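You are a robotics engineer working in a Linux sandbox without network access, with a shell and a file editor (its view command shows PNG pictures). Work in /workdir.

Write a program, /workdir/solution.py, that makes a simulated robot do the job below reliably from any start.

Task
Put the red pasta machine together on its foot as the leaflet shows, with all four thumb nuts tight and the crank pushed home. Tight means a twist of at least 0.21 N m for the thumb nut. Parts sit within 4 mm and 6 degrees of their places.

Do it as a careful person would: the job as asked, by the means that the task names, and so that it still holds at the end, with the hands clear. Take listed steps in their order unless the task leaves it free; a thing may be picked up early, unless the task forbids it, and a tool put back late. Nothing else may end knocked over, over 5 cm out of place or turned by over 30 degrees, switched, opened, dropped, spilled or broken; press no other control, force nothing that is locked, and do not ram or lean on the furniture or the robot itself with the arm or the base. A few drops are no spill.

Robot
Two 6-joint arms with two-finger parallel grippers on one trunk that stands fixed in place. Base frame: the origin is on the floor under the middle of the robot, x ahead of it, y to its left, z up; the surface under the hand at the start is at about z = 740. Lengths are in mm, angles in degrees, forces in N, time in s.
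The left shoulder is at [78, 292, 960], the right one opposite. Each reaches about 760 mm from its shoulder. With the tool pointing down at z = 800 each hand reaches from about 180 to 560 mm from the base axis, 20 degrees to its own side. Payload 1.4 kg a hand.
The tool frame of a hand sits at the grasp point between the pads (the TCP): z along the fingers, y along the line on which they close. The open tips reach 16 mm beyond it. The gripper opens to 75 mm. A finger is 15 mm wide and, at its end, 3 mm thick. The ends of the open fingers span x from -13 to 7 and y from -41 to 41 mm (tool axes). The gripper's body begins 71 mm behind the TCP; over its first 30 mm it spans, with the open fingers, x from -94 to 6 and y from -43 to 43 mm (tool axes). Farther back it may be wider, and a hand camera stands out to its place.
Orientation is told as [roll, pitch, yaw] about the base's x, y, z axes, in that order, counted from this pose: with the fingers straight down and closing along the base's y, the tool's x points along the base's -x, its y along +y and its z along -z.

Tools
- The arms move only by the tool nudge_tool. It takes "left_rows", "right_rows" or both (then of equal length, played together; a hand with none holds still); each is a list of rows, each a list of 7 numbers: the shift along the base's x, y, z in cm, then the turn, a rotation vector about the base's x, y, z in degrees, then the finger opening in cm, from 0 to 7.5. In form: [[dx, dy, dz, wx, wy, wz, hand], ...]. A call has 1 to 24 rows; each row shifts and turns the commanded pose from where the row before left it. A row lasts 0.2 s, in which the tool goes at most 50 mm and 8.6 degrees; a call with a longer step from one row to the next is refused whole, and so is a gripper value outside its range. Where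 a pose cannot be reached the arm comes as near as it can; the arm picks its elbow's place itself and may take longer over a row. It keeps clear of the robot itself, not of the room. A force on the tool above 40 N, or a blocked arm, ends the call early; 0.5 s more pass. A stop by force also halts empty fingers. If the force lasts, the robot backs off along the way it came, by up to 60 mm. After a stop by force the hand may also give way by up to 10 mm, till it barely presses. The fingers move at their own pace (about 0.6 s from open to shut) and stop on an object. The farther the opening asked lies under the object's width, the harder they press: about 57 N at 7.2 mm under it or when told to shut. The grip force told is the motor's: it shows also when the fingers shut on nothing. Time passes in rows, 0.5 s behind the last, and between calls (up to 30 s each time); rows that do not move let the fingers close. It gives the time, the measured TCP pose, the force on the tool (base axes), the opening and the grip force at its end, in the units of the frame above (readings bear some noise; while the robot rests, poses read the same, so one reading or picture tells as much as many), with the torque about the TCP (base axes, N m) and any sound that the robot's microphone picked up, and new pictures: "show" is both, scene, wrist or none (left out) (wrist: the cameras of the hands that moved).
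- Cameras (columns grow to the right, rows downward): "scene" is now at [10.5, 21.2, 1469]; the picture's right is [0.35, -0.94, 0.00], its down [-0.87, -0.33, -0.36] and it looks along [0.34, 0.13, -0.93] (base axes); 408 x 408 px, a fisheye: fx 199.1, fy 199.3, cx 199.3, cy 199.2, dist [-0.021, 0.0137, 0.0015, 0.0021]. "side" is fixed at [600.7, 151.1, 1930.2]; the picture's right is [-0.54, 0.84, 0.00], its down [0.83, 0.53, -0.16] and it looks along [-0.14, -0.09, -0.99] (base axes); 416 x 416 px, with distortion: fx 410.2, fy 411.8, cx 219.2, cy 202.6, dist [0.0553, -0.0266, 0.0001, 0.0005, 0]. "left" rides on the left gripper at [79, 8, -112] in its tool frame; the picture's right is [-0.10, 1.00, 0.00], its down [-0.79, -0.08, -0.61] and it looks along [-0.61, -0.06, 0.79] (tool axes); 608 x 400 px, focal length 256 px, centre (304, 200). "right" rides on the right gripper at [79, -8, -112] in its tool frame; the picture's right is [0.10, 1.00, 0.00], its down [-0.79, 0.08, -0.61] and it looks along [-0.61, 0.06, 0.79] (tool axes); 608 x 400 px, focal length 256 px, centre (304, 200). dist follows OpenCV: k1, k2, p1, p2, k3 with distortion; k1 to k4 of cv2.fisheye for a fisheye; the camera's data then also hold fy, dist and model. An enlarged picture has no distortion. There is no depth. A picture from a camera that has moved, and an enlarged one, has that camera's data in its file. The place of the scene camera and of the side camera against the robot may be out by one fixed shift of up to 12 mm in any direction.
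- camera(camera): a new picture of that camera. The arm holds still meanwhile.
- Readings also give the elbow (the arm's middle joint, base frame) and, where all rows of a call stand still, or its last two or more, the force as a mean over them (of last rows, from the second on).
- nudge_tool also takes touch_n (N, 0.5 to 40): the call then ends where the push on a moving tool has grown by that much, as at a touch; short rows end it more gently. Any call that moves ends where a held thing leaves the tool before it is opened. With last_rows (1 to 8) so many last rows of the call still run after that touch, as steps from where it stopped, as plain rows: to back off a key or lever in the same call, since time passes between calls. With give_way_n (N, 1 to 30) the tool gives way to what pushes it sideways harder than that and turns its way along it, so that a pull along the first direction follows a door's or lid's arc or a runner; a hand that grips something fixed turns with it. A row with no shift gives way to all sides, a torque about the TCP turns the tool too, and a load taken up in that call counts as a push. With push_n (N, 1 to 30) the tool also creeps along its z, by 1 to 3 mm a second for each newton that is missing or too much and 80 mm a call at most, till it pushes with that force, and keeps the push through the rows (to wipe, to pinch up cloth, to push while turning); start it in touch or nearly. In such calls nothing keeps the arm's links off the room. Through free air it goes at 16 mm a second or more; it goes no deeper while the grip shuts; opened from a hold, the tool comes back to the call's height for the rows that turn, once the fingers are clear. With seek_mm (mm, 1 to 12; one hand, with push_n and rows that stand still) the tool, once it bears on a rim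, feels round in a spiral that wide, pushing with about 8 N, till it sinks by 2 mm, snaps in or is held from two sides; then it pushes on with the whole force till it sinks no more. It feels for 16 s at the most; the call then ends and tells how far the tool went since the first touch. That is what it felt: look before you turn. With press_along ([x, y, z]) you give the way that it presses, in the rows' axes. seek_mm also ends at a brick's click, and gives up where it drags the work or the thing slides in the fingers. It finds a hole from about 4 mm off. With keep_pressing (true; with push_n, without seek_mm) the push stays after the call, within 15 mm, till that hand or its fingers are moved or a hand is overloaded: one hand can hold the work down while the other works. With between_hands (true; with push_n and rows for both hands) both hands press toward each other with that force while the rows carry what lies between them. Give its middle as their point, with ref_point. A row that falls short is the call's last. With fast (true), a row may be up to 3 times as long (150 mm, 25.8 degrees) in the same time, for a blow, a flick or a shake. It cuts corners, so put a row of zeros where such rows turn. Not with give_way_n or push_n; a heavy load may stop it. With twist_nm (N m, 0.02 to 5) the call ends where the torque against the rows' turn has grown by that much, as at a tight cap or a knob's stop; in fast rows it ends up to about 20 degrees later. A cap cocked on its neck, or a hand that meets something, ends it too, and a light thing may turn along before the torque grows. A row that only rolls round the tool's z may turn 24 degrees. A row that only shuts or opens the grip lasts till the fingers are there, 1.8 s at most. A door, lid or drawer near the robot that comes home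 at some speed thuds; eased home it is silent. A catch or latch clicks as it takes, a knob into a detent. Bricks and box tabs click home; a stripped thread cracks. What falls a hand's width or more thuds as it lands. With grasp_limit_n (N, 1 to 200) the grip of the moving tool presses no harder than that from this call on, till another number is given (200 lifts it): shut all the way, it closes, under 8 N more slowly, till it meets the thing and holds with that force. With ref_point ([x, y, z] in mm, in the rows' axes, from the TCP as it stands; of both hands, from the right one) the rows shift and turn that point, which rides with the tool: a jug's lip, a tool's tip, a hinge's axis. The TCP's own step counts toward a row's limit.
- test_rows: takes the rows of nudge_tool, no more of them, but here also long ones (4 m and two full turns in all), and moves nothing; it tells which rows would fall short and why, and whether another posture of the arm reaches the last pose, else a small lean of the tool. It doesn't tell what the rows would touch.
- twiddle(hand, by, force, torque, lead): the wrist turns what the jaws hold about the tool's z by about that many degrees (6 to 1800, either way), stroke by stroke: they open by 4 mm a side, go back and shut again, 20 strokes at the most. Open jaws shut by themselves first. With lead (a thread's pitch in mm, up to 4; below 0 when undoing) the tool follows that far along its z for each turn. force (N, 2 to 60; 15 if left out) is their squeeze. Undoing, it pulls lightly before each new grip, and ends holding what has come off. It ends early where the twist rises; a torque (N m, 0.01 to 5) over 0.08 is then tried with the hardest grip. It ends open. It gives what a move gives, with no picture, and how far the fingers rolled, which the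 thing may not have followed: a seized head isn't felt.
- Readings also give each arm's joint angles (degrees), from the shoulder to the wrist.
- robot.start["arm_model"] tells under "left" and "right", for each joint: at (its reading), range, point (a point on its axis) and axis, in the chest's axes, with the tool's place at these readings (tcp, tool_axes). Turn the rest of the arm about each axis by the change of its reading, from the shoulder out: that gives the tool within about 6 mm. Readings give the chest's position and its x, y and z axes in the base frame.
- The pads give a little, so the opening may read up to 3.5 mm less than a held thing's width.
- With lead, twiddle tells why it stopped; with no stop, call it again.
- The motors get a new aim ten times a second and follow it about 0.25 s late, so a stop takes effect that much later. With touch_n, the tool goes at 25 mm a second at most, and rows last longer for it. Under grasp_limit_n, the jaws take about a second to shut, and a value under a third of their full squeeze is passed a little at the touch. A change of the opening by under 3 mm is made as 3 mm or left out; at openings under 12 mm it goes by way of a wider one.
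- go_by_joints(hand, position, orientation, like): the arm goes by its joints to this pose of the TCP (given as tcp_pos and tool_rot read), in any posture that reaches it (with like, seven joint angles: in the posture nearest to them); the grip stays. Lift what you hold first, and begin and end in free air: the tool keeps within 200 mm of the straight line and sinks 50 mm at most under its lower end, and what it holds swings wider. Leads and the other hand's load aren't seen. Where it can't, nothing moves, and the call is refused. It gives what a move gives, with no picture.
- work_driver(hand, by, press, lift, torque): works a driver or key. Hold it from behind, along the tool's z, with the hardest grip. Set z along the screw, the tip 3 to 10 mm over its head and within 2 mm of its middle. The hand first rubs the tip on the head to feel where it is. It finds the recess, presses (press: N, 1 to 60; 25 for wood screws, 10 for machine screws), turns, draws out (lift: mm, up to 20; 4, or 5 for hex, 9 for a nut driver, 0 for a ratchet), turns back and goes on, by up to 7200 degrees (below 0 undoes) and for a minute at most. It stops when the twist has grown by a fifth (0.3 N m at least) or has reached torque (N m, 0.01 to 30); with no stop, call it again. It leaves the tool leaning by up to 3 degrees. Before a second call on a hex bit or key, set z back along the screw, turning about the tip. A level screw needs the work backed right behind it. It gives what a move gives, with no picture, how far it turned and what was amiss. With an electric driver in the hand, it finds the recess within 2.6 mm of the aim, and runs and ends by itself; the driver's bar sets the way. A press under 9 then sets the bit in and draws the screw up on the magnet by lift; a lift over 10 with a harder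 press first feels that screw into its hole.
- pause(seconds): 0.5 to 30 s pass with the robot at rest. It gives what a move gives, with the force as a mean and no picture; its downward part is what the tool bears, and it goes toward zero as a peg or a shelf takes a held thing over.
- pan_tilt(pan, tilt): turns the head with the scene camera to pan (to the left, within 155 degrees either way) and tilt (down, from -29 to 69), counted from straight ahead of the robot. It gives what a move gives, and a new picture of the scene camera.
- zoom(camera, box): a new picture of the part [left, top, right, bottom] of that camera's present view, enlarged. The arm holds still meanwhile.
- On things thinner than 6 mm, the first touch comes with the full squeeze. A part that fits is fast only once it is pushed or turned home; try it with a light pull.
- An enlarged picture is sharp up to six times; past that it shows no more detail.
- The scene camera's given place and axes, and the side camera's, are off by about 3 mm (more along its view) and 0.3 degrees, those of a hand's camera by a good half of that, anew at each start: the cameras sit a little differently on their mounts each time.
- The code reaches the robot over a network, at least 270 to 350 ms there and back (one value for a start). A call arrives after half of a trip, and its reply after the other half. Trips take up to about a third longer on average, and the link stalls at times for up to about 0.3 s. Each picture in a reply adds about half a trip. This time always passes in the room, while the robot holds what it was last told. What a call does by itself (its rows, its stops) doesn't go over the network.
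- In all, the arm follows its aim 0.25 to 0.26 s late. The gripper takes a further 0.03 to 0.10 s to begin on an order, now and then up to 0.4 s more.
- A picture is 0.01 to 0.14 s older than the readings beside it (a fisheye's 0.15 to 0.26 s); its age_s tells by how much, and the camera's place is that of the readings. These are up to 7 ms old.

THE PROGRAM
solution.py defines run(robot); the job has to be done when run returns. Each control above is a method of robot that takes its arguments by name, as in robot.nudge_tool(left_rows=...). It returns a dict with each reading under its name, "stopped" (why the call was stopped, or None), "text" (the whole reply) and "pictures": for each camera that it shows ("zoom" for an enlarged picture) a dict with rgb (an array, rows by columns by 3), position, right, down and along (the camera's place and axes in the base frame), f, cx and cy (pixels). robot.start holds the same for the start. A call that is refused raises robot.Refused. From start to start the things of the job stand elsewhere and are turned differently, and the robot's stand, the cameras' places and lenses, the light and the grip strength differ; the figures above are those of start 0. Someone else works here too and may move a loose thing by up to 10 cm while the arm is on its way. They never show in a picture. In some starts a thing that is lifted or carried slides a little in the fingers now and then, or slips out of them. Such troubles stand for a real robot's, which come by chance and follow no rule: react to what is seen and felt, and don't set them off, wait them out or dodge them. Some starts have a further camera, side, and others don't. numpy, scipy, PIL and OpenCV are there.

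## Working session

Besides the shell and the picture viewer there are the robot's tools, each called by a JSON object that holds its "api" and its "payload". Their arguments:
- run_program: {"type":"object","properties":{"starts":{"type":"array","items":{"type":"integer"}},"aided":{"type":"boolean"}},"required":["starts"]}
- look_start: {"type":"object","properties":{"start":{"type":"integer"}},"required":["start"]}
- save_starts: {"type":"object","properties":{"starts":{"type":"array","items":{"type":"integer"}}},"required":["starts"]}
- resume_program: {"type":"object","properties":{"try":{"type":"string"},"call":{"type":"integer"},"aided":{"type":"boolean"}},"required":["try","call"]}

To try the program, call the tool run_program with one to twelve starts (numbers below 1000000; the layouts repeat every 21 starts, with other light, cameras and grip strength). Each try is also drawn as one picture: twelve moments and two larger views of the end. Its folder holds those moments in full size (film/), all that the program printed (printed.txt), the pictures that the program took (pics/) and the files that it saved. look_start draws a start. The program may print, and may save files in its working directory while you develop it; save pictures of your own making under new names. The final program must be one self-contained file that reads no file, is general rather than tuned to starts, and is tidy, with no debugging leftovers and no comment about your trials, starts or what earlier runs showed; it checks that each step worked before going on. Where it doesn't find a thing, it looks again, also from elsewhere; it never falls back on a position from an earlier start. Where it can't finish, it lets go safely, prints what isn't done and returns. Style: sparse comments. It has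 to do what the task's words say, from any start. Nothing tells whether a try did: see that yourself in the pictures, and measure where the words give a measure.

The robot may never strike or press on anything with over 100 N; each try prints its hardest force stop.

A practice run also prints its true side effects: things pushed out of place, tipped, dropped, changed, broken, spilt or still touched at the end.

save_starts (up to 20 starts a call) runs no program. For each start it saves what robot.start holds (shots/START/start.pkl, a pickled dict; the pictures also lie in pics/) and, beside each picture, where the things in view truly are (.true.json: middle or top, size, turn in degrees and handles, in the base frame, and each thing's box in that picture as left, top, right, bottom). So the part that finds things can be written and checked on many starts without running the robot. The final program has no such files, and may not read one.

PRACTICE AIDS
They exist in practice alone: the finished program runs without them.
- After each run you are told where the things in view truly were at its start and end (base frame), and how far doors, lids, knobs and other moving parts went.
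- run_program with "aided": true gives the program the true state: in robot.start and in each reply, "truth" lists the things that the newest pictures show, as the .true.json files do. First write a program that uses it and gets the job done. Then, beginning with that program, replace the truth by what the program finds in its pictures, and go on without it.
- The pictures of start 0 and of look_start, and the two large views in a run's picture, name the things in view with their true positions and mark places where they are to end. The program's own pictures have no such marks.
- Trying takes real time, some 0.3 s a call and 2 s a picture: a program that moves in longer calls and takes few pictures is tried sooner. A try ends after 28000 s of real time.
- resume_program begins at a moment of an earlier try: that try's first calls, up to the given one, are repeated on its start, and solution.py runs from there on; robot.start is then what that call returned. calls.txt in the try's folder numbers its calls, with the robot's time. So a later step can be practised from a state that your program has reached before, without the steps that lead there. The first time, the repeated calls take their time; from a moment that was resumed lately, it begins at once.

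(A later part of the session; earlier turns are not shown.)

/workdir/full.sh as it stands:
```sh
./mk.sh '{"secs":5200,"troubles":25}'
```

```bash
cd /workdir; sed -n 250,470p src/i_hands.py
```

```text
                plumb = depth > narrows.max() and target.way[2] > 0.9
                self.stir(arm, target, stop, 2.2, np.full(int((depth - stop) / 5) + 7, 1 - 0.5 * plumb), plumb=plumb)
            log('   sink', stuck, 'at', offset(arm.held.place, target.place), 'stop %.1f' % stop, arm.force)  # DEBUG
            stuck = 0 if self.depth(arm, target) < stop + 1.8 else stuck + 1
        return False

    def approaches(self, arm, target):
        """The lead-ins that the arm has reach and room for, best first."""
        gate, rated = target.gate(), []
        for first, stages in lead_ins(arm.held.kind):
            tools = self.holding(arm, gate @ np.array([first] + [stage[0] for stage in stages]))
            q, cost = self.planner.strain(arm, tools, 10 * UP, 25, 1)
            if np.isfinite(cost).all():
                room = self.planner.arm_clearance(arm, q, [arm.width], [arm.held], 4).min()
                outward = gate[:3, :3] @ stages[0][1][:3] @ unit((gate[:3, 3] - self.bench.foot.place[:3, 3]) * X)
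                rated.append((cost.max() - 2 * room - 3 * outward * (arm.held.kind == 'bearing'), first, stages))
        return [(first, stages) for _, first, stages in sorted(rated, key=lambda r: r[0])[:2]] or [(np.eye(4), [])]

    def lead_in(self, arm, gate, first, stages):
        down = np.r_[-1.5 * UP, 0, 0, 0]
        places, wrenches = [gate @ shifted(first, -z * UP) for z in (-1, 1, 2.5, 2.5)], [down] * 4
        for place, wrench, rows in stages:
            start, before, step = places[-1], wrenches[-1], offset(gate @ place, places[-1])
            wrench = down + np.kron(np.eye(2), gate[:3, :3]) @ wrench
            for share in np.linspace(0, 1, rows + 1)[1:]:
                places.append(nudged(start, share * step))
                wrenches.append(before + share * (wrench - before))
        self.force_through(arm, places, wrenches)
        log('   led in to', offset(arm.held.place, gate))  # DEBUG

    def insert(self, arm, target):
        """Takes the part in the hand through its gate and down to its seat."""
        kind, ways = arm.held.kind, self.approaches(arm, target)
        self.travel(arm, arm.joints(self.holding(arm, shifted(target.gate() @ ways[0][0], 14 * target.way))))
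        self.watch(arm, target, 200)
        if kind == 'nut':
            return self.start_nut(arm, target)
        along, swing = target.place[:3, 1], arm.jacobian(target.place[:3, 3])[:3, 1]
        aside = np.clip(12 * (swing @ along) / swing[2], -2, 2) * (kind == 'roller')
        sight = (target.gate() - arm.camera())[:3, 3]
        doubtful = np.r_[0, 0, 0, 0.3 * UP] if kind in END_ON else np.r_[unit(sight - sight @ target.way * target.way), 0, 0, 0]
        for attempt, farther in enumerate((0, 1.5, 0, -1.5, 3, -3)):
            first, stages = ways[attempt // 2 % len(ways)]
            gate = nudged(target.gate(), farther * doubtful)
            arm.follow(arm.line(self.holding(arm, shifted(gate @ first, aside * along + 5 * target.way)), 6), free=not attempt)
            self.aim(arm, target, shifted(gate @ first, aside * along))
            if stages:
                self.lead_in(arm, gate, first, stages)
            if self.sink(arm, target) and kind == 'chute':
                self.stir(arm, target, target.seat[2, 3] - target.place[2, 3] - 2, 1.8, np.linspace(0.8, 3, 20), (1, 0.3))
            self.watch(arm, target, 22)
            off = offset(arm.held.place, target.place)[:3]
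            log('   ended at', offset(arm.held.place, target.place), 'aside', aside)  # DEBUG
            deep, sideways = self.depth(arm, target) < (8 if kind == 'crank' else 4.3), np.cross(off, target.way)
            if deep and norm(sideways @ along if kind in END_ON else sideways) < 4 and angle(arm.held.place[:3, 1], along) < 4:
                return
            aside = np.clip(aside - 0.6 * off @ along, -3, 3) * (kind in END_ON)
        raise Trouble(f'the {kind} does not go in')

    def peck(self, arm, target):
        """Lowers the nut onto its stud; tells whether the tip has entered."""
        goal, touches = 4.5, 0
        while touches < 2 and goal > -8 and self.depth(arm, target) > 8:
            arm.dip(self.depth(arm, target) - goal, arm.in_hand[:3, 3], 0.6)
            log('   dipped to', offset(arm.held.place, target.place), arm.force)  # DEBUG
            touching = self.depth(arm, target) < 11 or norm(arm.force) > 10
            goal, touches = goal - (2.5 if touching else 5), touches + touching
        self.watch(arm, target, 22)
        log('   nut at', offset(arm.held.place, target.place))  # DEBUG
        return self.depth(arm, target) < 8.5 and norm(offset(arm.held.place, target.place)[:2]) < 4.5

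    def start_nut(self, arm, target):
        """Sets the nut on its stud and gives it a first turn.

        The camera tells distance poorly, so each try goes to where the stud is likeliest to be after the misses."""
        arm.follow(arm.line(self.holding(arm, shifted(target.gate(), 10 * UP)), 6))
        target.place = self.eyes.gauge_stud(arm, target.place)
        sight = unit((target.place - arm.camera())[:3, 3] * (1, 1, 0))
        grid = np.mgrid[-4:3:0.25, -2:2:0.25].reshape(2, -1).T
        spots, odds = grid @ [sight, np.cross(UP, sight)], np.exp(-norm((grid + (0.6, 0.1)) / (1.5, 0.6), axis=1) ** 2 / 2)
        for _ in range(16):
            likeliest = max(spots, key=lambda spot: odds @ np.exp(-norm(spots - spot, axis=1) ** 2))
            self.aim(arm, target, shifted(target.gate(), likeliest))
            if self.peck(arm, target):
                break
            odds *= 1 - 0.8 * np.exp(-norm((spots - (arm.held.place - target.place)[:3, 3])[:, :2], axis=1) ** 2)
            for _ in range(4):
                if self.depth(arm, target) < 12:
                    arm.pulse(arm.sinking(self.depth(arm, target) - 15, arm.in_hand[:3, 3]))
        else:
            raise Trouble('the nut does not go on')
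        start = shifted(target.place, (self.depth(arm, target) - 2) * UP)
        places = np.array([start @ pose(rz(-a)) for a in range(8, 180, 8)])
        q, cost = self.planner.strain(arm, self.holding(arm, places), 20 * UP, 36, 6)
        free = np.isfinite(cost)
        free[free] = self.planner.arm_clearance(arm, q[free], [arm.width + 14], [arm.held], 6) > -1
        count = int(np.cumprod(free).sum())
        log('   first stroke', count * 8)  # DEBUG
        if count:
            self.force_through(arm, places[:count], [np.r_[-1.8 * UP, 0, 0, 0]] * count)

    def twists(self, arm, nut, path):
        """Makes a stroke in short steps, and yields the twist about the nut's axis after each."""
        aims = [arm.rest_aim(q) + way * arm.band(q) for q, way in zip(path, arm.leads(path, arm.LEAST_STEP))]
        for i in range(2, min(len(path), 23), 2):
            arm.send([aims[i - 1], aims[i], aims[i]])
            yield arm.torque[2] + np.cross((arm.tool() - nut.place)[:3, 3], arm.force)[2] / 1000

    def tighten(self, arm, nut, path, idle, firm):
        """A stroke with the hardest grip; counts on the steps in a row in which the nut withstands the twist."""
        try:
            for twist, friction in zip(self.twists(arm, nut, path), idle):
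                firm = (firm + 1) * (twist - friction > TWIST)
                log('    twist %.2f idle %.2f' % (twist, friction))  # DEBUG
                if firm > 1:
                    break
        except Slipped:
            firm += 1
        arm.grip(NUT_OPENING, LIGHT_GRIP)
        if arm.adrift:
            arm.reset_command()
        return firm

    def screw_down(self, nut, seat):
        """Runs a nut down its stud with a light grip, then with the hardest till it is tight.

        The joints' friction shows in the twist, so a stroke with open fingers is made first to tell it."""
        nut.place = shifted(seat, (nut.place - seat)[2, 3] * UP)
        arm, tools = self.planner.stroke(nut)
        log('== screw', arm.name, 'lean', lean(tools[0]), 'range', 6 * (len(tools) - 1))  # DEBUG
        self.gauge(arm)
        self.travel(arm, arm.joints(shifted(tools[0], 24 * way_out(tools[0]))), NUT_OPENING)
        self.eyes.anchor(arm, self.eyes.look(arm), nut)
        arm.follow(arm.line(tools[0], 8))
        tools, turns = inv(nut.place) @ tools, (len(tools) - 1) / 60
        lead, idle, firm, seen = np.zeros(6), [], 0, True
        try:
            for count in range(int(18 / turns)):
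                if count % 3 == 0 or idle or not seen:
                    seen = self.eyes.gauge_nut(arm, nut, seat)
                    goal = nut.place @ tools[0]
                    arm.trim(goal, apply(goal, PINCH), np.kron(np.eye(2), goal[:3, :3].T) / np.c_[[2, 3, 2, 4, 5, 20]], 2)
                height, path = (nut.place - seat)[2, 3], arm.joints(nut.place @ tools)
                log('   height %.2f' % height)  # DEBUG
                legs = []
                if idle or not seen:
                    arm.grip(0)
                    if abs(arm.width - 26) > 4:
                        nut.failures.append((arm, tools[0]))
                        raise Trouble('missed the nut') if seen or len(nut.failures) < 3 else Lost(nut)
                if idle:
                    firm = self.tighten(arm, nut, path, idle, firm)
                    if firm > 1 and height < 2:
                        return
                elif height < 0.4 or count * turns > 12:
                    arm.grip(NUT_OPENING)
                    idle = list(self.twists(arm, nut, path))
                else:
                    legs = [(paced(path), 0)]
                last = len(path) - 1 if legs else np.argmin(norm(path - arm.q, axis=1))
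                arm.stride(legs + [(paced(path[last::-1]), NUT_OPENING)], lead, grasp_limit_n=LIGHT_GRIP)
                lead = np.clip(lead + 0.6 * (path[0] - arm.q), -2, 2)
                nut.place = shifted(nut.place, -min(NUT_ADVANCE * turns, height) * UP)
            raise Trouble('the nut does not get tight')
        finally:
            self.let_go(arm, NUT_OPENING, 30)

    def swing_down(self, arm, seat):
        """Lets the crank down along its arc, the handle turning in a light grip."""
        start, tool = offset(inv(seat) @ arm.held.place, np.eye(4))[4], arm.tool()
        handles = np.array([apply(seat @ pose(ry(a)), HANDLE) for a in np.linspace(start, 0, 19)])
        q, cost = self.planner.strain(arm, raised(np.array([tool] * 19), handles - handles[0] + 1.5 * seat[:3, 1]), 20 * UP, 30, 2)
        free = np.isfinite(cost)
        free[free] = self.planner.arm_clearance(arm, q[free], [arm.width + 10], [arm.held], 6) > -1
        count = int(np.cumprod(free).sum())
        log('   swing down from', start, 'steps', count)  # DEBUG
        if count > 1:
            arm.grip(0, 3)
            arm.follow(q[1:count], free=False)

    def push_home(self, crank, seat):
        """Takes the crank by its hub, turns it to hang straight down and presses it in."""
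        way, crank.place = seat[:3, 1], seat
        arm, grip = self.planner.pushing_grip(crank, seat)
        log('== push', arm.name, (seat @ grip)[:3, 2], arm.joints(seat @ grip))  # DEBUG
        self.gauge(arm)
        tool = shifted(seat @ grip, -8 * way)
        self.travel(arm, arm.joints(shifted(tool, 35 * way_out(tool))), 42)
        try:
            off = self.eyes.gauge_crank(arm, crank, seat)
            tool = seat @ pose(ry(off[4]), (0, min(off[1], 0), 0)) @ grip
            for height in (14, 0):
                goal = shifted(tool, height * way_out(tool))
                arm.follow(arm.line(goal, 8))
                self.eyes.anchor(arm, self.eyes.look(arm, apply(seat, crank.shape.corners), 40))
                arm.trim(goal, apply(goal, PINCH), np.kron(np.eye(2), goal[:3, :3].T) / np.c_[[1.5, 3, 1.5, 3, 4, 3]], 2)
            arm.grip(0)
            log('   width', arm.width)  # DEBUG
            if abs(arm.width - 19) > 3:
                crank.failures.append((arm, grip))
                raise Trouble('missed the crank')
            goal = nudged(arm.tool(), np.r_[(0.5 - off[1]) * way, -(off[4] + self.crank_drift) * way], seat[:3, 3])
            for _ in range(2):
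                arm.follow(arm.line(goal, 3), free=False)
            ramp = PUSH * np.r_[np.linspace(0, 1, 11), np.ones(5), np.linspace(1, 0, 8)]
            arm.press([arm.joints(goal)] * len(ramp), np.outer(ramp, np.r_[way, 0, 0, 0]), apply(inv(goal), seat[:3, 3]))
            log('   pushed', offset(arm.tool(), goal), arm.force)  # DEBUG
        finally:
            self.let_go(arm, 42, 35)
        off = self.eyes.gauge_crank(arm, crank, seat)
        self.crank_drift = np.clip(self.crank_drift + 0.4 * off[4], -6, 6)
        if off[1] < -3.8 or abs(off[4]) > 3.5:
            raise Trouble('the crank is not home')


class Lost(Trouble):
    """A part is not where it was."""

    def __init__(self, thing):
        super().__init__(f'the {thing.kind} is gone')
        self.thing = thing
```

```bash
cd /workdir; cat src/d_arm.py
```

```text
# ---------------------------------------------------------------- kinematics

SIDES = {'left': 1, 'right': -1}
DOWN = np.diag([-1.0, 1.0, -1.0])
TOOL = pose(DOWN, (-44, 0, -166.3))
JOINT_LOW = np.array([-148.0, -88, 22, -87, 3, -118])
JOINT_HIGH = np.array([173.0, 118, 174, 87, 177, 118])
ROW_UNITS = np.array([10.0, 10, 10, 1, 1, 1])
STIFFNESS = np.radians([80.0, 80, 80, 10, 10, 10])
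LINK_WEIGHTS = [(1, (0, 0, 132), 13.7), (2, (122, 0, 55), 9.8), (3, (0, 0, -40), 4.4), (4, (0, 0, 0), 3.9),
                (6, (-30, 0, -110), 6.9)]


def hinge(axis, degrees, at):
    a = np.radians(degrees)
    i, j = (axis + 1) % 3, (axis + 2) % 3
    m = np.tile(pose(EYE, at), np.shape(a) + (1, 1))
    m[..., i, i] = m[..., j, j] = np.cos(a)
    m[..., j, i], m[..., i, j] = np.sin(a), -np.sin(a)
    return m


def chain(side, q):
    """The frames of the six links and of the tool, for one posture or an array of them."""
    q = np.moveaxis(np.asarray(q, float), -1, 0)
    steps = [hinge(2, -side * q[0], (60, 300 * side, 960)), hinge(1, q[1], (20, 0, 0)), hinge(1, q[2] - 90, (0, 0, 264)),
             hinge(1, q[3] - 90, (245, 0, 60)), hinge(0, side * (q[4] - 90), (0, 0, -74)),
             hinge(2, side * q[5], (0, 0, 0)), TOOL]
    return list(itertools.accumulate(steps, np.matmul))


def solve(side, tool):
    """Joint angles for one tool pose or an array of them; nan out of reach."""
    flange = tool @ inv(TOOL)
    x, y, z = np.moveaxis(flange[..., :3, 3] - (60, 300 * side, 960), -1, 0)
    heading = np.degrees(np.arctan2(y, x))
    m = hinge(2, -heading, (0, 0, 0)) @ flange
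    pitch = np.arctan2(m[..., 0, 2], m[..., 2, 2])
    roll, yaw = np.arcsin(np.clip(-m[..., 1, 2], -1, 1)), np.arctan2(m[..., 1, 0], m[..., 1, 1])
    out, up = np.hypot(x, y) - 20 + 74 * np.sin(pitch), z + 74 * np.cos(pitch)
    upper, fore = 264, np.hypot(245, 60)
    with np.errstate(invalid='ignore'):
        bend = np.arccos((out ** 2 + up ** 2 - upper ** 2 - fore ** 2) / (2 * upper * fore))
    shoulder = np.arctan2(out, up) - np.arctan2(fore * np.sin(bend), upper + fore * np.cos(bend))
    elbow = bend + np.arctan2(60, 245)
    return np.stack([-side * heading, *np.degrees([shoulder, elbow, pitch + np.pi - shoulder - elbow]),
                     90 + side * np.degrees(roll), side * np.degrees(yaw)], -1)


def jacobian(side, q, point):
    """The twist of a point that rides with the tool, per degree of each joint."""
    links = chain(side, q)
    axes = np.array([m[:3, k] * s for m, k, s in zip(links, (2, 1, 1, 1, 0, 2), (-side, 1, 1, 1, side, side))])
    return np.c_[np.radians(np.cross(axes, point - np.array([m[:3, 3] for m in links[:6]]))), axes].T


def refined(side, q, sigma, tool):
    """Joint angles from a guess that is good to sigma, and a reading of the tool's pose."""
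    scale = 1 / np.repeat((0.08, 0.04), 3)
    slope, miss = jacobian(side, q, tool[:3, 3]) * scale[:, None], offset(tool, chain(side, q)[6]) * scale
    return q + np.linalg.solve(slope.T @ slope + np.eye(6) / sigma ** 2, slope.T @ miss)


def torques(side, q, point, wrench):
    return np.degrees(jacobian(side, q, point)[:3].T @ wrench[:3]) / 1000 + jacobian(side, q, point)[3:].T @ wrench[3:]


def slack(q):
    """How many degrees the nearest joint has left; negative out of reach."""
    return np.nan_to_num(np.minimum(q - JOINT_LOW, JOINT_HIGH - q).min(-1), nan=-99)


def paced(path):
    """Waypoints along a path of postures, as far apart as the joints go briskly in a row, and closer at its ends."""
    gone = np.cumsum(np.abs(np.diff(path, axis=0, prepend=path[:1]) / (8, 9, 14, 16, 20, 22)).max(1))
    count = int(gone[-1]) + 1
    return np.array([np.interp(np.r_[np.arange(count) + 0.5, count] / count * gone[-1], gone, joint) for joint in path.T]).T


def picture_place(picture):
    u, _, v = np.linalg.svd(np.array([picture['right'], picture['down'], picture['along']], float).T)
    return pose(u @ v, picture['position'])


# ---------------------------------------------------------------- an arm

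class Trouble(Exception):
    """A step did not work out."""


class Slipped(Trouble):
    """A part has left the hand."""


class Arm:
    """Moves one arm against its friction and keeps track of how far its readings are from the truth."""

    # The error holds: joint offsets, shift of the base, twist of the camera, passing joint errors (play and flex).
    ERROR_SIGMAS = np.r_[1.5, 2.5, 2.5, 2.5, 1.5, 1.5, 8, 8, 5, 2, 2, 2, 0.25, 0.25, 0.25, [0.15] * 6]
    LEAST_STEP = np.array([0.06, 0.15, 0.35, 0.1, 0.06, 0.08])
    STEP_NOISE = np.array([0.08, 0.2, 0.45, 0.14, 0.08, 0.1])

    def __init__(self, robot, name):
        self.robot, self.name, self.side = robot, name, SIDES[name]
        self.error, self.error_cov = np.zeros(21), np.diag(self.ERROR_SIGMAS ** 2)
        self.command = self.read_tool(robot.start)
        self.lens = View(robot.start['pictures'][name], picture_place(robot.start['pictures'][name]))
        self.mount = inv(self.command) @ self.lens.place
        self.q = solve(self.side, self.command)
        self.width = self.opening = min(75.0, robot.start[name + '_gripper_width'])
        self.bias, self.extra_band = np.array([0, -0.2, -0.15, -0.1, 0, 0]), np.zeros(6)
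        self.pulse_leads = {way: np.zeros(6) for way in BOTH}
        self.held = self.in_hand = self.last_seen = self.as_taken = None
        self.weight, self.force, self.torque, self.calls = 0.0, np.zeros(3), np.zeros(3), 0
        self.parked = self.adrift = False

    def read_tool(self, reply):
        turn = Rotation.from_euler('xyz', reply[self.name + '_tool_rot'], degrees=True).as_matrix()
        return pose(turn @ DOWN, reply[self.name + '_tcp_pos'])

    def links(self, q=None, error=None):
        q, error = self.q if q is None else q, self.error if error is None else error
        shift = pose(EYE, error[6:9])
        return [shift @ m for m in chain(self.side, q + error[:6] + error[15:])]

    def tool(self, q=None):
        return self.links(q)[6]

    def camera(self, q=None, error=None):
        error = self.error if error is None else error
        return self.links(q, error)[6] @ nudged(self.mount, error[9:15])

    def joints(self, tool):
        return solve(self.side, pose(EYE, -self.error[6:9]) @ tool) - self.error[:6] - self.error[15:]

    def jacobian(self, point, q=None):
        q = self.q if q is None else q
        return jacobian(self.side, q + self.error[:6], point - self.error[6:9])

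    def note_joints(self, q):
        moved = np.abs(q - self.q)
        fade = np.r_[np.ones(15), np.exp(-moved.max() / 25) * np.ones(6)]
        noise = np.r_[np.zeros(15), 0.15 ** 2 * (1 - fade[15:] ** 2) + 0.1 ** 2 * np.minimum(moved / 0.5, 1) + 0.02 ** 2]
        self.error = self.error * fade
        self.error_cov = self.error_cov * np.outer(fade, fade) + np.diag(noise)
        self.q = q
        self.carry()

    def carry(self):
        if self.held:
            self.held.place = self.tool() @ self.in_hand

    def sensitivity(self, place_of, point):
        """How each part of the error moves a point that rides with place_of(error)."""
        now = place_of(self.error)
        return lever(point - now[:3, 3]) @ np.array([offset(place_of(self.error + 0.01 * e), now) / 0.01 for e in np.eye(21)]).T

    def doubt(self, point):
        """The covariance of the camera's place, told at a point."""
        slope = self.sensitivity(lambda error: self.camera(error=error), point)
        return slope @ self.error_cov @ slope.T

    def learn(self, place_of, seen, point, information, floor=(0.3, 0.1)):
        """Takes in that place_of(error) was measured as seen; information holds for a twist about point."""
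        information = np.linalg.solve(np.eye(6) + information * np.repeat(floor, 3) ** 2, information)
        prior = self.error
        for _ in range(3):
            slope, motion = self.sensitivity(place_of, point), seen @ inv(place_of(self.error))
            gain = self.error_cov @ slope.T @ np.linalg.solve(information @ slope @ self.error_cov @ slope.T + np.eye(6), information)
            self.error = prior + gain @ (twist_at(motion, point) + slope @ (self.error - prior))
        self.error_cov = self.error_cov - gain @ slope @ self.error_cov
        self.error_cov = (self.error_cov + self.error_cov.T) / 2
        self.carry()

    def band(self, q):
        """How far a joint's aim has to lead before it moves."""
        links = chain(self.side, q)
        load = sum(w * norm((apply(links[k], at) - links[1][:3, 3])[:2]) for k, at, w in LINK_WEIGHTS) / 1000
        return np.array([0.45, 0.17 * (load + 0.3 * self.weight), 1.0, 1.3, 1.02, 0.97]) + self.extra_band

    def rest_aim(self, q, wrench=None, point=(0, 0, 0)):
        """The aim that holds the arm and its load at q, exerting a wrench (N, N m) at a point of the tool."""
        tool = chain(self.side, q)[6]
        lead = 0 if wrench is None else torques(self.side, q, apply(tool, point), wrench)
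        if self.held:
            middle = apply(tool @ self.in_hand, self.held.shape.middle)
            lead = lead + torques(self.side, q, middle, np.r_[self.weight * UP, 0, 0, 0])
        return q + self.bias + lead / STIFFNESS

    def send(self, aims, openings=None, **options):
        """Plays joint aims, one a row, cut into rows that the robot takes."""
        rows, ends, last, pace = [], [], self.command, 3 if options.get('fast') else 1
        for i, aim in enumerate(aims):
            self.opening = float(np.clip(self.opening if openings is None else openings[i], 0, 75))
            goal = chain(self.side, np.clip(aim, JOINT_LOW, JOINT_HIGH))[6]
            step = offset(goal, last)
            for left in range(int(max(norm(step[:3]) / 49, norm(step[3:]) / 8.4) / pace) + 1, 0, -1):
                row = (offset(goal, last) / left / ROW_UNITS).round(2) * (i == 0 or np.any(aim != aims[i - 1]))
                last = nudged(last, row * ROW_UNITS)
                rows.append([*map(float, row), round(self.opening / 10, 2)])
                ends.append(last)
        self.calls += 1
        self.parked = False
        for i in range(0, len(rows), 24):
            reply = self.robot.nudge_tool(**{self.name + '_rows': rows[i:i + 24]}, **options)
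            self.take(reply, ends[i:i + 24][-1])
            if reply['stopped']:
                raise (Slipped if 'left the tool' in reply['stopped'] else Trouble)(reply['stopped'])
            if 'out of reach' in reply['text']:
                self.command = self.read_tool(reply)
                self.reset_command()
                raise Trouble('out of reach')

    def take(self, reply, command):
        tool = self.read_tool(reply)
        self.command, self.adrift = (tool, True) if reply['stopped'] else (command, self.adrift)
        self.width, self.force = reply[self.name + '_gripper_width'], np.array(reply[self.name + '_contact_force'])
        self.torque = np.array(reply[self.name + '_wrist_torque'])
        self.note_joints(refined(self.side, np.delete(reply[self.name + '_joint angles'], 2), 0.04, tool))

    def reset_command(self):
        """Rows are relative, so their errors add up and a stop leaves the command unknown: an absolute move sets it anew."""
        q = np.clip(self.rest_aim(self.q), JOINT_LOW + 1, JOINT_HIGH - 1)
        tool, self.calls = chain(self.side, q)[6], 0
        angles = Rotation.from_matrix(tool[:3, :3] @ DOWN).as_euler('xyz', degrees=True)
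        q0 = self.q  # DEBUG
        try:
            self.take(self.robot.go_by_joints(hand=self.name, position=tool[:3, 3].tolist(), orientation=angles.tolist(),
                                              like=np.insert(q, 2, 0).tolist()), tool)
            self.adrift = False
            log('   reset moved', self.q - q0)  # DEBUG
        except self.robot.Refused:
            pass

    def leads(self, path, least):
        """For each waypoint, the way that each joint is being driven: -1, 0 or 1."""
        reached, way, ways = self.q.copy(), np.zeros(6), []
        for i, q in enumerate(path):
            ahead = path[min(i + 2, len(path) - 1)] - reached
            turning = (np.abs(ahead) > least) & (np.sign(ahead) == np.sign(q - reached))
            way = np.where(turning, np.sign(ahead), way)
            reached = np.where((q - reached) * way > 0, q, reached)
            ways.append(way)
        return np.array(ways)

    def follow(self, path, opening=None, free=True):
        """Runs through joint waypoints, one a row. In free air it learns from where the joints come to rest."""
        start, ways = self.q, self.leads(path, self.LEAST_STEP)
        aims = [self.rest_aim(q) + way * self.band(q) for q, way in zip(path, ways)]
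        aims += aims[-1:] * 2 + [self.rest_aim(path[-1])]
        self.send(aims, None if opening is None else [opening] * len(aims))
        if free:
            short = np.clip(path[-1] - self.q, -1.2, 1.2)
            driven = (ways[-1] != 0) & ((np.abs(self.q - start) > 0.25) | (short * ways[-1] > 0.3))
            self.bias = np.clip(self.bias + 0.25 * short * driven, -1.2, 1.2)
            self.extra_band = np.clip(self.extra_band + 0.1 * short * ways[-1] * driven, -0.5, 1.2)

    def stride(self, legs, lead=0.0, **options):
        """Runs briskly through legs of joint waypoints, each of which begins by setting the fingers."""
        path, openings = [self.q], [self.opening]
        for waypoints, opening in legs:
            path += [path[-1], *waypoints, waypoints[-1]]
            openings += [opening] * (len(waypoints) + 2)
        aims = [self.rest_aim(q) + way * self.band(q) for q, way in zip(path, self.leads(path, self.LEAST_STEP))]
        aims = aims[:-2] + [aims[-1] + lead] * 2 + [self.rest_aim(path[-1])]
        self.send(aims, openings + openings[-1:], fast=True, **options)

    def pressing(self, path, wrenches, point):
        """The aims for joint waypoints in contact. Small moves are left to the shoulder and to the wrenches."""
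        shoulder = np.arange(6) == 1
        ways = self.leads(path, np.where(shoulder, 0.15, 0.8))
        ways *= shoulder | (np.abs(np.diff([self.q, *path], axis=0)) > 0.03)
        return [self.rest_aim(q, w, point) + way * self.band(q) for q, w, way in zip(path, wrenches, ways)]

    def press(self, path, wrenches, point):
        aims = self.pressing(path, wrenches, point)
        self.send(aims + aims[-1:] + [self.rest_aim(path[-1])])

    def pulse(self, step, free=True):
        """Steps some joints a little, while their friction holds the others."""
        start, way = self.q, np.sign(step)
        rest = self.rest_aim(start + step)
        self.send([rest + way * self.band(start) + sum((way == w) * self.pulse_leads[w] for w in BOTH)] * 3 + [rest])
        short = np.clip(start + step - self.q, -1, 1) + 0.15 * way * (np.abs(self.q - start) < 0.05)
        log('     pulse', step, 'got', self.q - start)  # DEBUG
        for w in BOTH if free else ():
            self.pulse_leads[w] = np.clip(self.pulse_leads[w] + 0.75 * short * (way == w), -1.5, 1.5)

    def sinking(self, depth, point):
        """The step of the shoulder alone that lowers a point of the tool."""
        return (np.arange(6) == 1) * -depth / self.jacobian(apply(self.tool(), point))[2, 1]

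    def dip(self, depth, point, push):
        """Makes such a step with the wrist braced by a push."""
        step = self.sinking(depth, point)
        braced = self.rest_aim(self.q + step, np.r_[-push * UP, 0, 0, 0], point)
        lead = np.sign(step) * self.band(self.q) + (step != 0) * self.pulse_leads[1]
        self.send([braced + lead] * 3 + [self.rest_aim(self.q + step)])

    def correction(self, goal, point, weights, later=()):
        """The joint steps that best take the tool to a goal at a point, and the weighted miss without them.

        The joints named in later make their step afterwards, till the tool is there."""
        miss, slope = weights @ twist_at(goal @ inv(self.tool()), point), weights @ self.jacobian(point)
        noise, options = norm(slope, axis=0) * self.STEP_NOISE, []
        noise[list(later)] = 0
        for used in itertools.product(*[(True,) if j in later else (False, True) for j in range(6)]):
            used = np.array(used)
            part = slope * used
            step = np.linalg.solve(part.T @ part + np.diag(0.05 * noise ** 2 + 1e-6), part.T @ miss)
            options.append((np.hypot(norm(miss - part @ step), norm(noise[used] * np.hypot(1, step[used] / 2))), step * used))
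        return min(options, key=lambda o: o[0])[1], options[0][0]

    def trim(self, goal, point, weights, pulses=3):
        for _ in range(pulses):
            step, miss = self.correction(goal, point, weights)
            if miss < 1 or not step.any():
                break
            self.pulse(step)

    def sweep(self, a, b, stride=40.0):
        """Joint waypoints from a to b, at most a stride apart at the tool."""
        tools = chain(self.side, np.linspace(a, b, 9))[6]
        steps = np.array([offset(m, n) for m, n in zip(tools[1:], tools)])
        count = int(8 * max(norm(steps[:, :3], axis=1).max(), 5.5 * norm(steps[:, 3:], axis=1).max()) / stride) + 1
        return list(np.linspace(a, b, count + 1)[1:])

    def line(self, goal, stride=15.0):
        """Joint waypoints along the straight line to a tool pose."""
        start = self.tool()
        step = offset(goal, start)
        count = int(max(norm(step[:3]), 4 * norm(step[3:])) / stride) + 1
        path = self.joints(np.array([nudged(start, step * (i + 1) / count) for i in range(count)]))
        if slack(path[-1]) < -1:
            raise Trouble('out of reach')
        return list(path if np.isfinite(path).all() else np.linspace(self.q, path[-1], count + 1)[1:])

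    def grip(self, opening, force=200):
        self.send([self.rest_aim(self.q)] * 2, [opening] * 2, grasp_limit_n=force)

    def gripper(self, tool=None, width=None):
        tool, width = self.tool() if tool is None else tool, self.width if width is None else width
        return [(FINGERS[s], tool @ pose(EYE, (0, s * width / 2, 0))) for s in BOTH] + [(RAIL, tool)]
```

```bash
cd /workdir; export OMP_NUM_THREADS=1 OPENBLAS_NUM_THREADS=1; bash full.sh; timeout 300 python t_mock.py runs/023_start64/ck_0247.pk 2>&1 | tail -8; sed -n 1,215p src/g_plan.py
```

```text
    twist 0.50 idle 0.10
    twist 0.50 idle 0.10
True
yoke 0.0
crank frame 0.0
yoke 0.0
nut 0.0
dial frame 0.0


# ---------------------------------------------------------------- grasps

PINCH = np.array([-1.0, 0.0, 9.0])
LENS, GAZE = np.array([79.0, 0.0, -112.0]), np.array([-0.61, 0.0, 0.79])
HANDLE = np.array([0.0, -30.0, -58.4])
X, Y, Z = EYE


def finger_balls():
    """Balls that fill a finger: centre, radius and the margin to keep."""
    balls = []
    for z in (14.5, 11.5, 8, 4, -1, -7, -14, -23, -34, -46, -58):
        far, inner, outer = (np.interp(-z, -FINGER[:, 0], FINGER[:, i]) for i in (1, 2, 3))
        r = (outer - inner) / 2
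        count = int((FINGER_EDGE - far - 2 * r) / (1.6 * r + 2)) + 2
        balls += [(x, inner + r, z, r, 0.04 * (14.5 - z)) for x in np.linspace(far + r, FINGER_EDGE - r, count)]
    return np.array(balls)


FINGER_BALLS = finger_balls()
# Link, centre and radius with the margin to keep.
ARM_BALLS = np.array([(6, x, y, -77, 17) for x in np.linspace(-83, -5, 5) for y in np.linspace(-34, 34, 5)]
                     + [(6, -44, 0, z, 36) for z in (-105, -130, -155)] + [(6, -84, 0, -95, 20), (6, 85, 0, -120, 24)]
                     + [(6, x, 0, -122, 13) for x in (0, 18, 36, 54)]
                     + [(4, 0, 0, 0, 46), (3, 70, 0, -74, 50), (3, 60, 0, -30, 48), (3, 0, 0, 0, 50), (2, 0, 0, 0, 55)]
                     + [(2, x, 0, 60, 48) for x in (40, 90, 140, 190)] + [(1, 0, 0, z, 52) for z in (80, 140, 200)], float)


def carried(places, points):
    """Points as each of an array of poses carries them."""
    return np.einsum('nij,kj->nki', places[:, :3, :3], points, optimize=True) + places[:, None, :3, 3]


def finger_centres(tools, widths):
    sides = [carried(tools, FINGER_BALLS[:, :3] * (1, s, 1)) + (s * widths / 2 * tools[:, :3, 1].T).T[:, None] for s in BOTH]
    return np.concatenate(sides, 1)


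def sites(kind):
    """Where a part can be pinched: point, closing axis, width, cost, and whether that serves only to fetch it."""
    def signed(*values):
        return sorted({s * v for v in values for s in BOTH})

    def around(point, axis, width, cost, step=15, rough=False):
        return [(point, rot(axis * a) @ X, width, cost, rough) for a in range(0, 180, step)]

    if kind in FRAMES:
        return ([((x, 0, z), Y, 22, abs(x) / 12 + (z > 50), abs(x) > 35) for x in signed(0, 16, 30, 47) for z in (54, 47)]
                + [((x, 0, 31), Y, 22, 4, True) for x in signed(47)]
                + [((0, 19, 30), X, 32 if kind == 'dial frame' else 22, 5, True), ((0, -2, 31), Z, 62, 5, False)])
    if kind == 'chute':
        return [((0, y, z), X, 52, abs(y) / 12 + z - 9, abs(y) > 45) for y in signed(0, 20, 40, 58) for z in (8, 9.5, 11)]
    if kind == 'scraper':
        return ([((0, y, z), X, 4, abs(y) / 20 + z / 3 - 3, abs(y) > 50) for y in signed(0, 20, 40, 66) for z in (10, 12)]
                + [((x, y, 7.5), Z, 15, 5, False) for x in signed(3) for y in signed(0, 40)])
    if kind == 'bearing':
        return ([((x, 0, z), Y, 14, 1.5 * (x == 0) + z / 4 - 5, False) for x in signed(0, 6.5) for z in (21, 24)]
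                + [((0, 0, z), X, 23, 2, False) for z in (12, 22)] + [((0, 0, 6), Y, 14, 2, False), ((0, 0, 15), Z, 30, 4, True)])
    if kind == 'roller':
        return [s for y in signed(0, 14, 35, 62) for s in around((0, y, 0), Y, 25, abs(y) / 7, 12, abs(y) > 20)]
    if kind == 'yoke':
        return ([((x, 0, 24.5), Y, 22, abs(x) / 12, abs(x) > 35) for x in signed(0, 16, 30, 47)]
                + [((x, 0, 26.4), Z, 11, 5, False) for x in signed(14)])
    if kind == 'nut':
        return around((0, 0, 12), Z, 27.5, 0) + [((0, 0, 8.5), Z, 17, 3, True)]
    if kind == 'hopper':
        return ([((0, y, z), Y, 3.2, 1, False) for y in signed(71.7) for z in (24, 28)]
                + [((0, y, 33), X, 58.8, 1 + abs(y) / 20, False) for y in signed(0, 25, 50)]
                + [((s * 25.2, y, 28), ry(s * 20) @ X, 2.6, 3 + abs(y) / 25, False) for s in BOTH for y in signed(0, 40)])
    return (around((0, -9, 0), Y, 20, 2, 15, True) + around(HANDLE, Y, 19.2, 1, 10) + around(HANDLE - 16 * Y, Y, 19.2, 2, 10)
            + [((0, -7.5, z), Y, 4.7, 2, True) for z in (-20, -32)])


class Grasps:
    """Tool poses in a part's frame that pinch it without touching it elsewhere."""

    def __init__(self, kind):
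        rows = []
        for point, axis, width, cost, rough in sites(kind):
            first = unit(np.cross(axis, Z if abs(axis[2]) < 0.999 else Y))
            backs = (0,) if kind == 'chute' else (0, 3)
            for along, y, back in itertools.product([rot(axis * a) @ first for a in range(0, 360, 9)], (axis, -axis), backs):
                turn = np.c_[np.cross(y, along), y, along]
                rows.append((pose(turn, point - turn @ PINCH - back * along), width, cost + back / 2, rough))
        tools, widths, costs, rough = map(np.array, zip(*rows))
        free = (SHAPES[kind].distance(finger_centres(tools, widths + 4)) > np.tile(FINGER_BALLS[:, 3], 2) + 0.3).all(1)
        near = ARM_BALLS[ARM_BALLS[:, 0] == 6]
        free &= (SHAPES[kind].distance(carried(tools, near[:, 1:4])) > near[:, 4]).all(1)
        if kind == 'scraper':
            ends = carried(np.linalg.inv(tools), np.array([(0, -83, 7), (0, 83, 7)])) - LENS
            costs = costs + 4 * ~((unit(ends) @ GAZE > 0.82) & (ends[..., 0] > -70)).any(1)
        self.tools, self.widths, self.costs, self.rough = tools[free], widths[free], costs[free], rough[free]
        self.grips, self.spans = self.tools, self.widths

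    def slanted(self, shape, reached):
        """The same grips, taken at a slant: the part turns as the pads close on it."""
        angles = np.array([(a, b) for a in (0, -15, 15, -29, 29, -42, 42) for b in (0, -20, 20, -40, 40) if 0 < np.hypot(a, b) < 52])
        tools = self.tools[:, None] @ np.array([nudged(np.eye(4), (0, 0, 0, a, 0, b), PINCH) for a, b in angles])
        i, j = np.nonzero(reached(tools))
        tools, spans, caught = tools[i, j], np.full(len(i), np.inf), np.zeros((len(i), 2), bool)
        pads = np.tile((FINGER_BALLS[:, 2] < 10) & (FINGER_BALLS[:, 2] > -8), 2)
        for extra in np.arange(44, -8, -4):
            gaps = shape.distance(finger_centres(tools, (self.widths[i] + extra).clip(0))) - np.tile(FINGER_BALLS[:, 3], 2)
            spans = np.where((gaps.min(1) > -0.3) & ((extra == 44) | (spans == self.widths[i] + extra + 4)), self.widths[i] + extra, spans)
            caught |= (pads & (gaps < -0.5)).reshape(len(i), 2, len(FINGER_BALLS)).any(2)
        good = caught.all(1) & (spans < 68)
        other, i, j = copy.copy(self), i[good], j[good]
        other.tools, other.spans, other.grips, other.widths = tools[good], spans[good], self.tools[i], self.widths[i]
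        other.costs, other.rough = self.costs[i] + 2 + (norm(angles[j] * (1, 0.7), axis=1) / 13) ** 2, np.ones(len(i), bool)
        return other


def way_out(tools):
    """The steepest way up that keeps the fingers in their planes."""
    y = tools[..., :3, 1]
    return unit(UP - y * y[..., 2:] - 0.05 * tools[..., :3, 2])


def raised(tools, by):
    tools = tools.copy()
    tools[..., :3, 3] += by
    return tools


# ---------------------------------------------------------------- planning

ROOMY, HOVER, OTHER_ARM = 10.0, 45.0, 265.0
PARK = np.array([-8.0, -25, 108, 75, 90, 0])
ALOFT = np.array([-6.0, -25, 100, 25, 90, 0])


class Target:
    """A pose to bring a part to, from so far along a direction; the hand may have to shift on from there."""

    def __init__(self, place, cost=0.0, entry=30.0, way=UP, seat=None, turned=False, onward=None):
        self.place, self.cost, self.entry, self.way = place, cost, entry, way
        self.seat, self.final, self.turned, self.onward = seat, seat is not None, turned, onward

    def gate(self):
        return shifted(self.place, (self.entry - 14) * self.way)

    def adopt(self, place, axis):
        """Takes over how a part is turned about an axis round which it looks the same."""
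        turn = pose(rot(axis * (rotvec(inv(self.place) @ place) @ axis)))
        self.place, self.seat = self.place @ turn, self.seat @ turn


class Move:
    """A pinch, told in the part's frame, and where the part goes with it."""

    def __init__(self, arm, grasps, index, gap, target, cost):
        self.arm, self.gap, self.target, self.cost = arm, gap, target, cost
        self.tool, self.grip, self.rough = grasps.tools[index], grasps.grips[index], grasps.rough[index]
        self.width, self.span = grasps.widths[index], grasps.spans[index]


Push = collections.namedtuple('Push', 'cost arm tool normal width shift')


def stroke_costs(wrist, reached):
    """The cost of a short stroke from each of the evenly turned poses along the last axis, going clockwise."""
    free, steps = reached, 0
    for k in range(1, 11):
        free = free & np.roll(reached & (np.abs(wrist - np.roll(wrist, -1, -1)) < 60), k, -1)
        steps = steps + free
    return np.where(steps >= 3, 0.6 * (10 - steps), np.inf)


class Planner:
    def __init__(self, bench, arms):
        self.bench, self.arms, self.known = bench, arms, {}

    def grasps(self, kind):
            self.known[kind] = Grasps(kind)
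        return self.known[kind]

    def clearance(self, centres, radii, but=(), cap=ROOMY, table=True):
        """The least gap, up to cap, between each row of balls and the room."""
        points, radii = centres.reshape(-1, 3), np.broadcast_to(radii, centres.shape[:2]).ravel()
        above = points[:, 2] - TABLE_Z - radii
        gaps = np.minimum(cap, above + np.minimum(3, 3 * above + 2)) if table else np.full(len(points), float(cap))
        for normal, level in self.bench.walls:
            gaps = np.minimum(gaps, level - 5 - points @ normal - radii)
        x, y, z = points.T.copy()
        for shape, place in self.bench.bodies(but) + [(TRUNK, np.eye(4))]:
            corners = apply(place, shape.corners)
            low, high, reach = corners.min(0), corners.max(0), radii + cap
            i = np.flatnonzero((z - reach < high[2]) & (y - reach < high[1]) & (y + reach > low[1]))
            i = i[(x[i] - reach[i] < high[0]) & (x[i] + reach[i] > low[0])]
            local = apply(inv(place), points[i])
            for piece in shape.pieces if len(i) else []:
                j = np.flatnonzero(np.maximum(piece.low - local, local - piece.high).max(1) < reach[i])
                gaps[i[j]] = np.minimum(gaps[i[j]], piece.distance(local[j]) - radii[i[j]])
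        return gaps.reshape(centres.shape[:2]).min(1)

    def arm_clearance(self, arm, q, widths, but=(), cap=ROOMY, load=None):
        """The same for an arm in each of the postures q, its fingers at each of the widths, with a load in its hand."""
        links = arm.links(q)
        centres = [carried(links[k], ARM_BALLS[ARM_BALLS[:, 0] == k, 1:4]) for k in (6, 4, 3, 2, 1)]
        centres += [finger_centres(links[6], w + np.zeros(len(q))) for w in widths]
        radii = np.r_[ARM_BALLS[:, 4], np.tile(FINGER_BALLS[:, 3] + FINGER_BALLS[:, 4], 2 * len(widths))]
        centres = np.concatenate(centres, 1)
        room = np.minimum(self.clearance(centres, radii, but, cap), (centres[..., 1] * arm.side - radii).min(1) + OTHER_ARM)
        return room if load is None else np.minimum(room, self.clearance(carried(links[6], load), 2.0, but, cap))

    def route(self, arm, goal, opening):
        """The corners of a way through joint space that keeps clear of the room."""
        held = [arm.held] if arm.held else []
        load = apply(arm.in_hand, arm.held.shape.at[::len(arm.held.shape.at) // 90]) if held else None
        widths, nodes = {arm.width, max(opening, arm.width)}, [arm.q, goal]
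        for q in nodes[:2]:
            tool = arm.tool(q)
```

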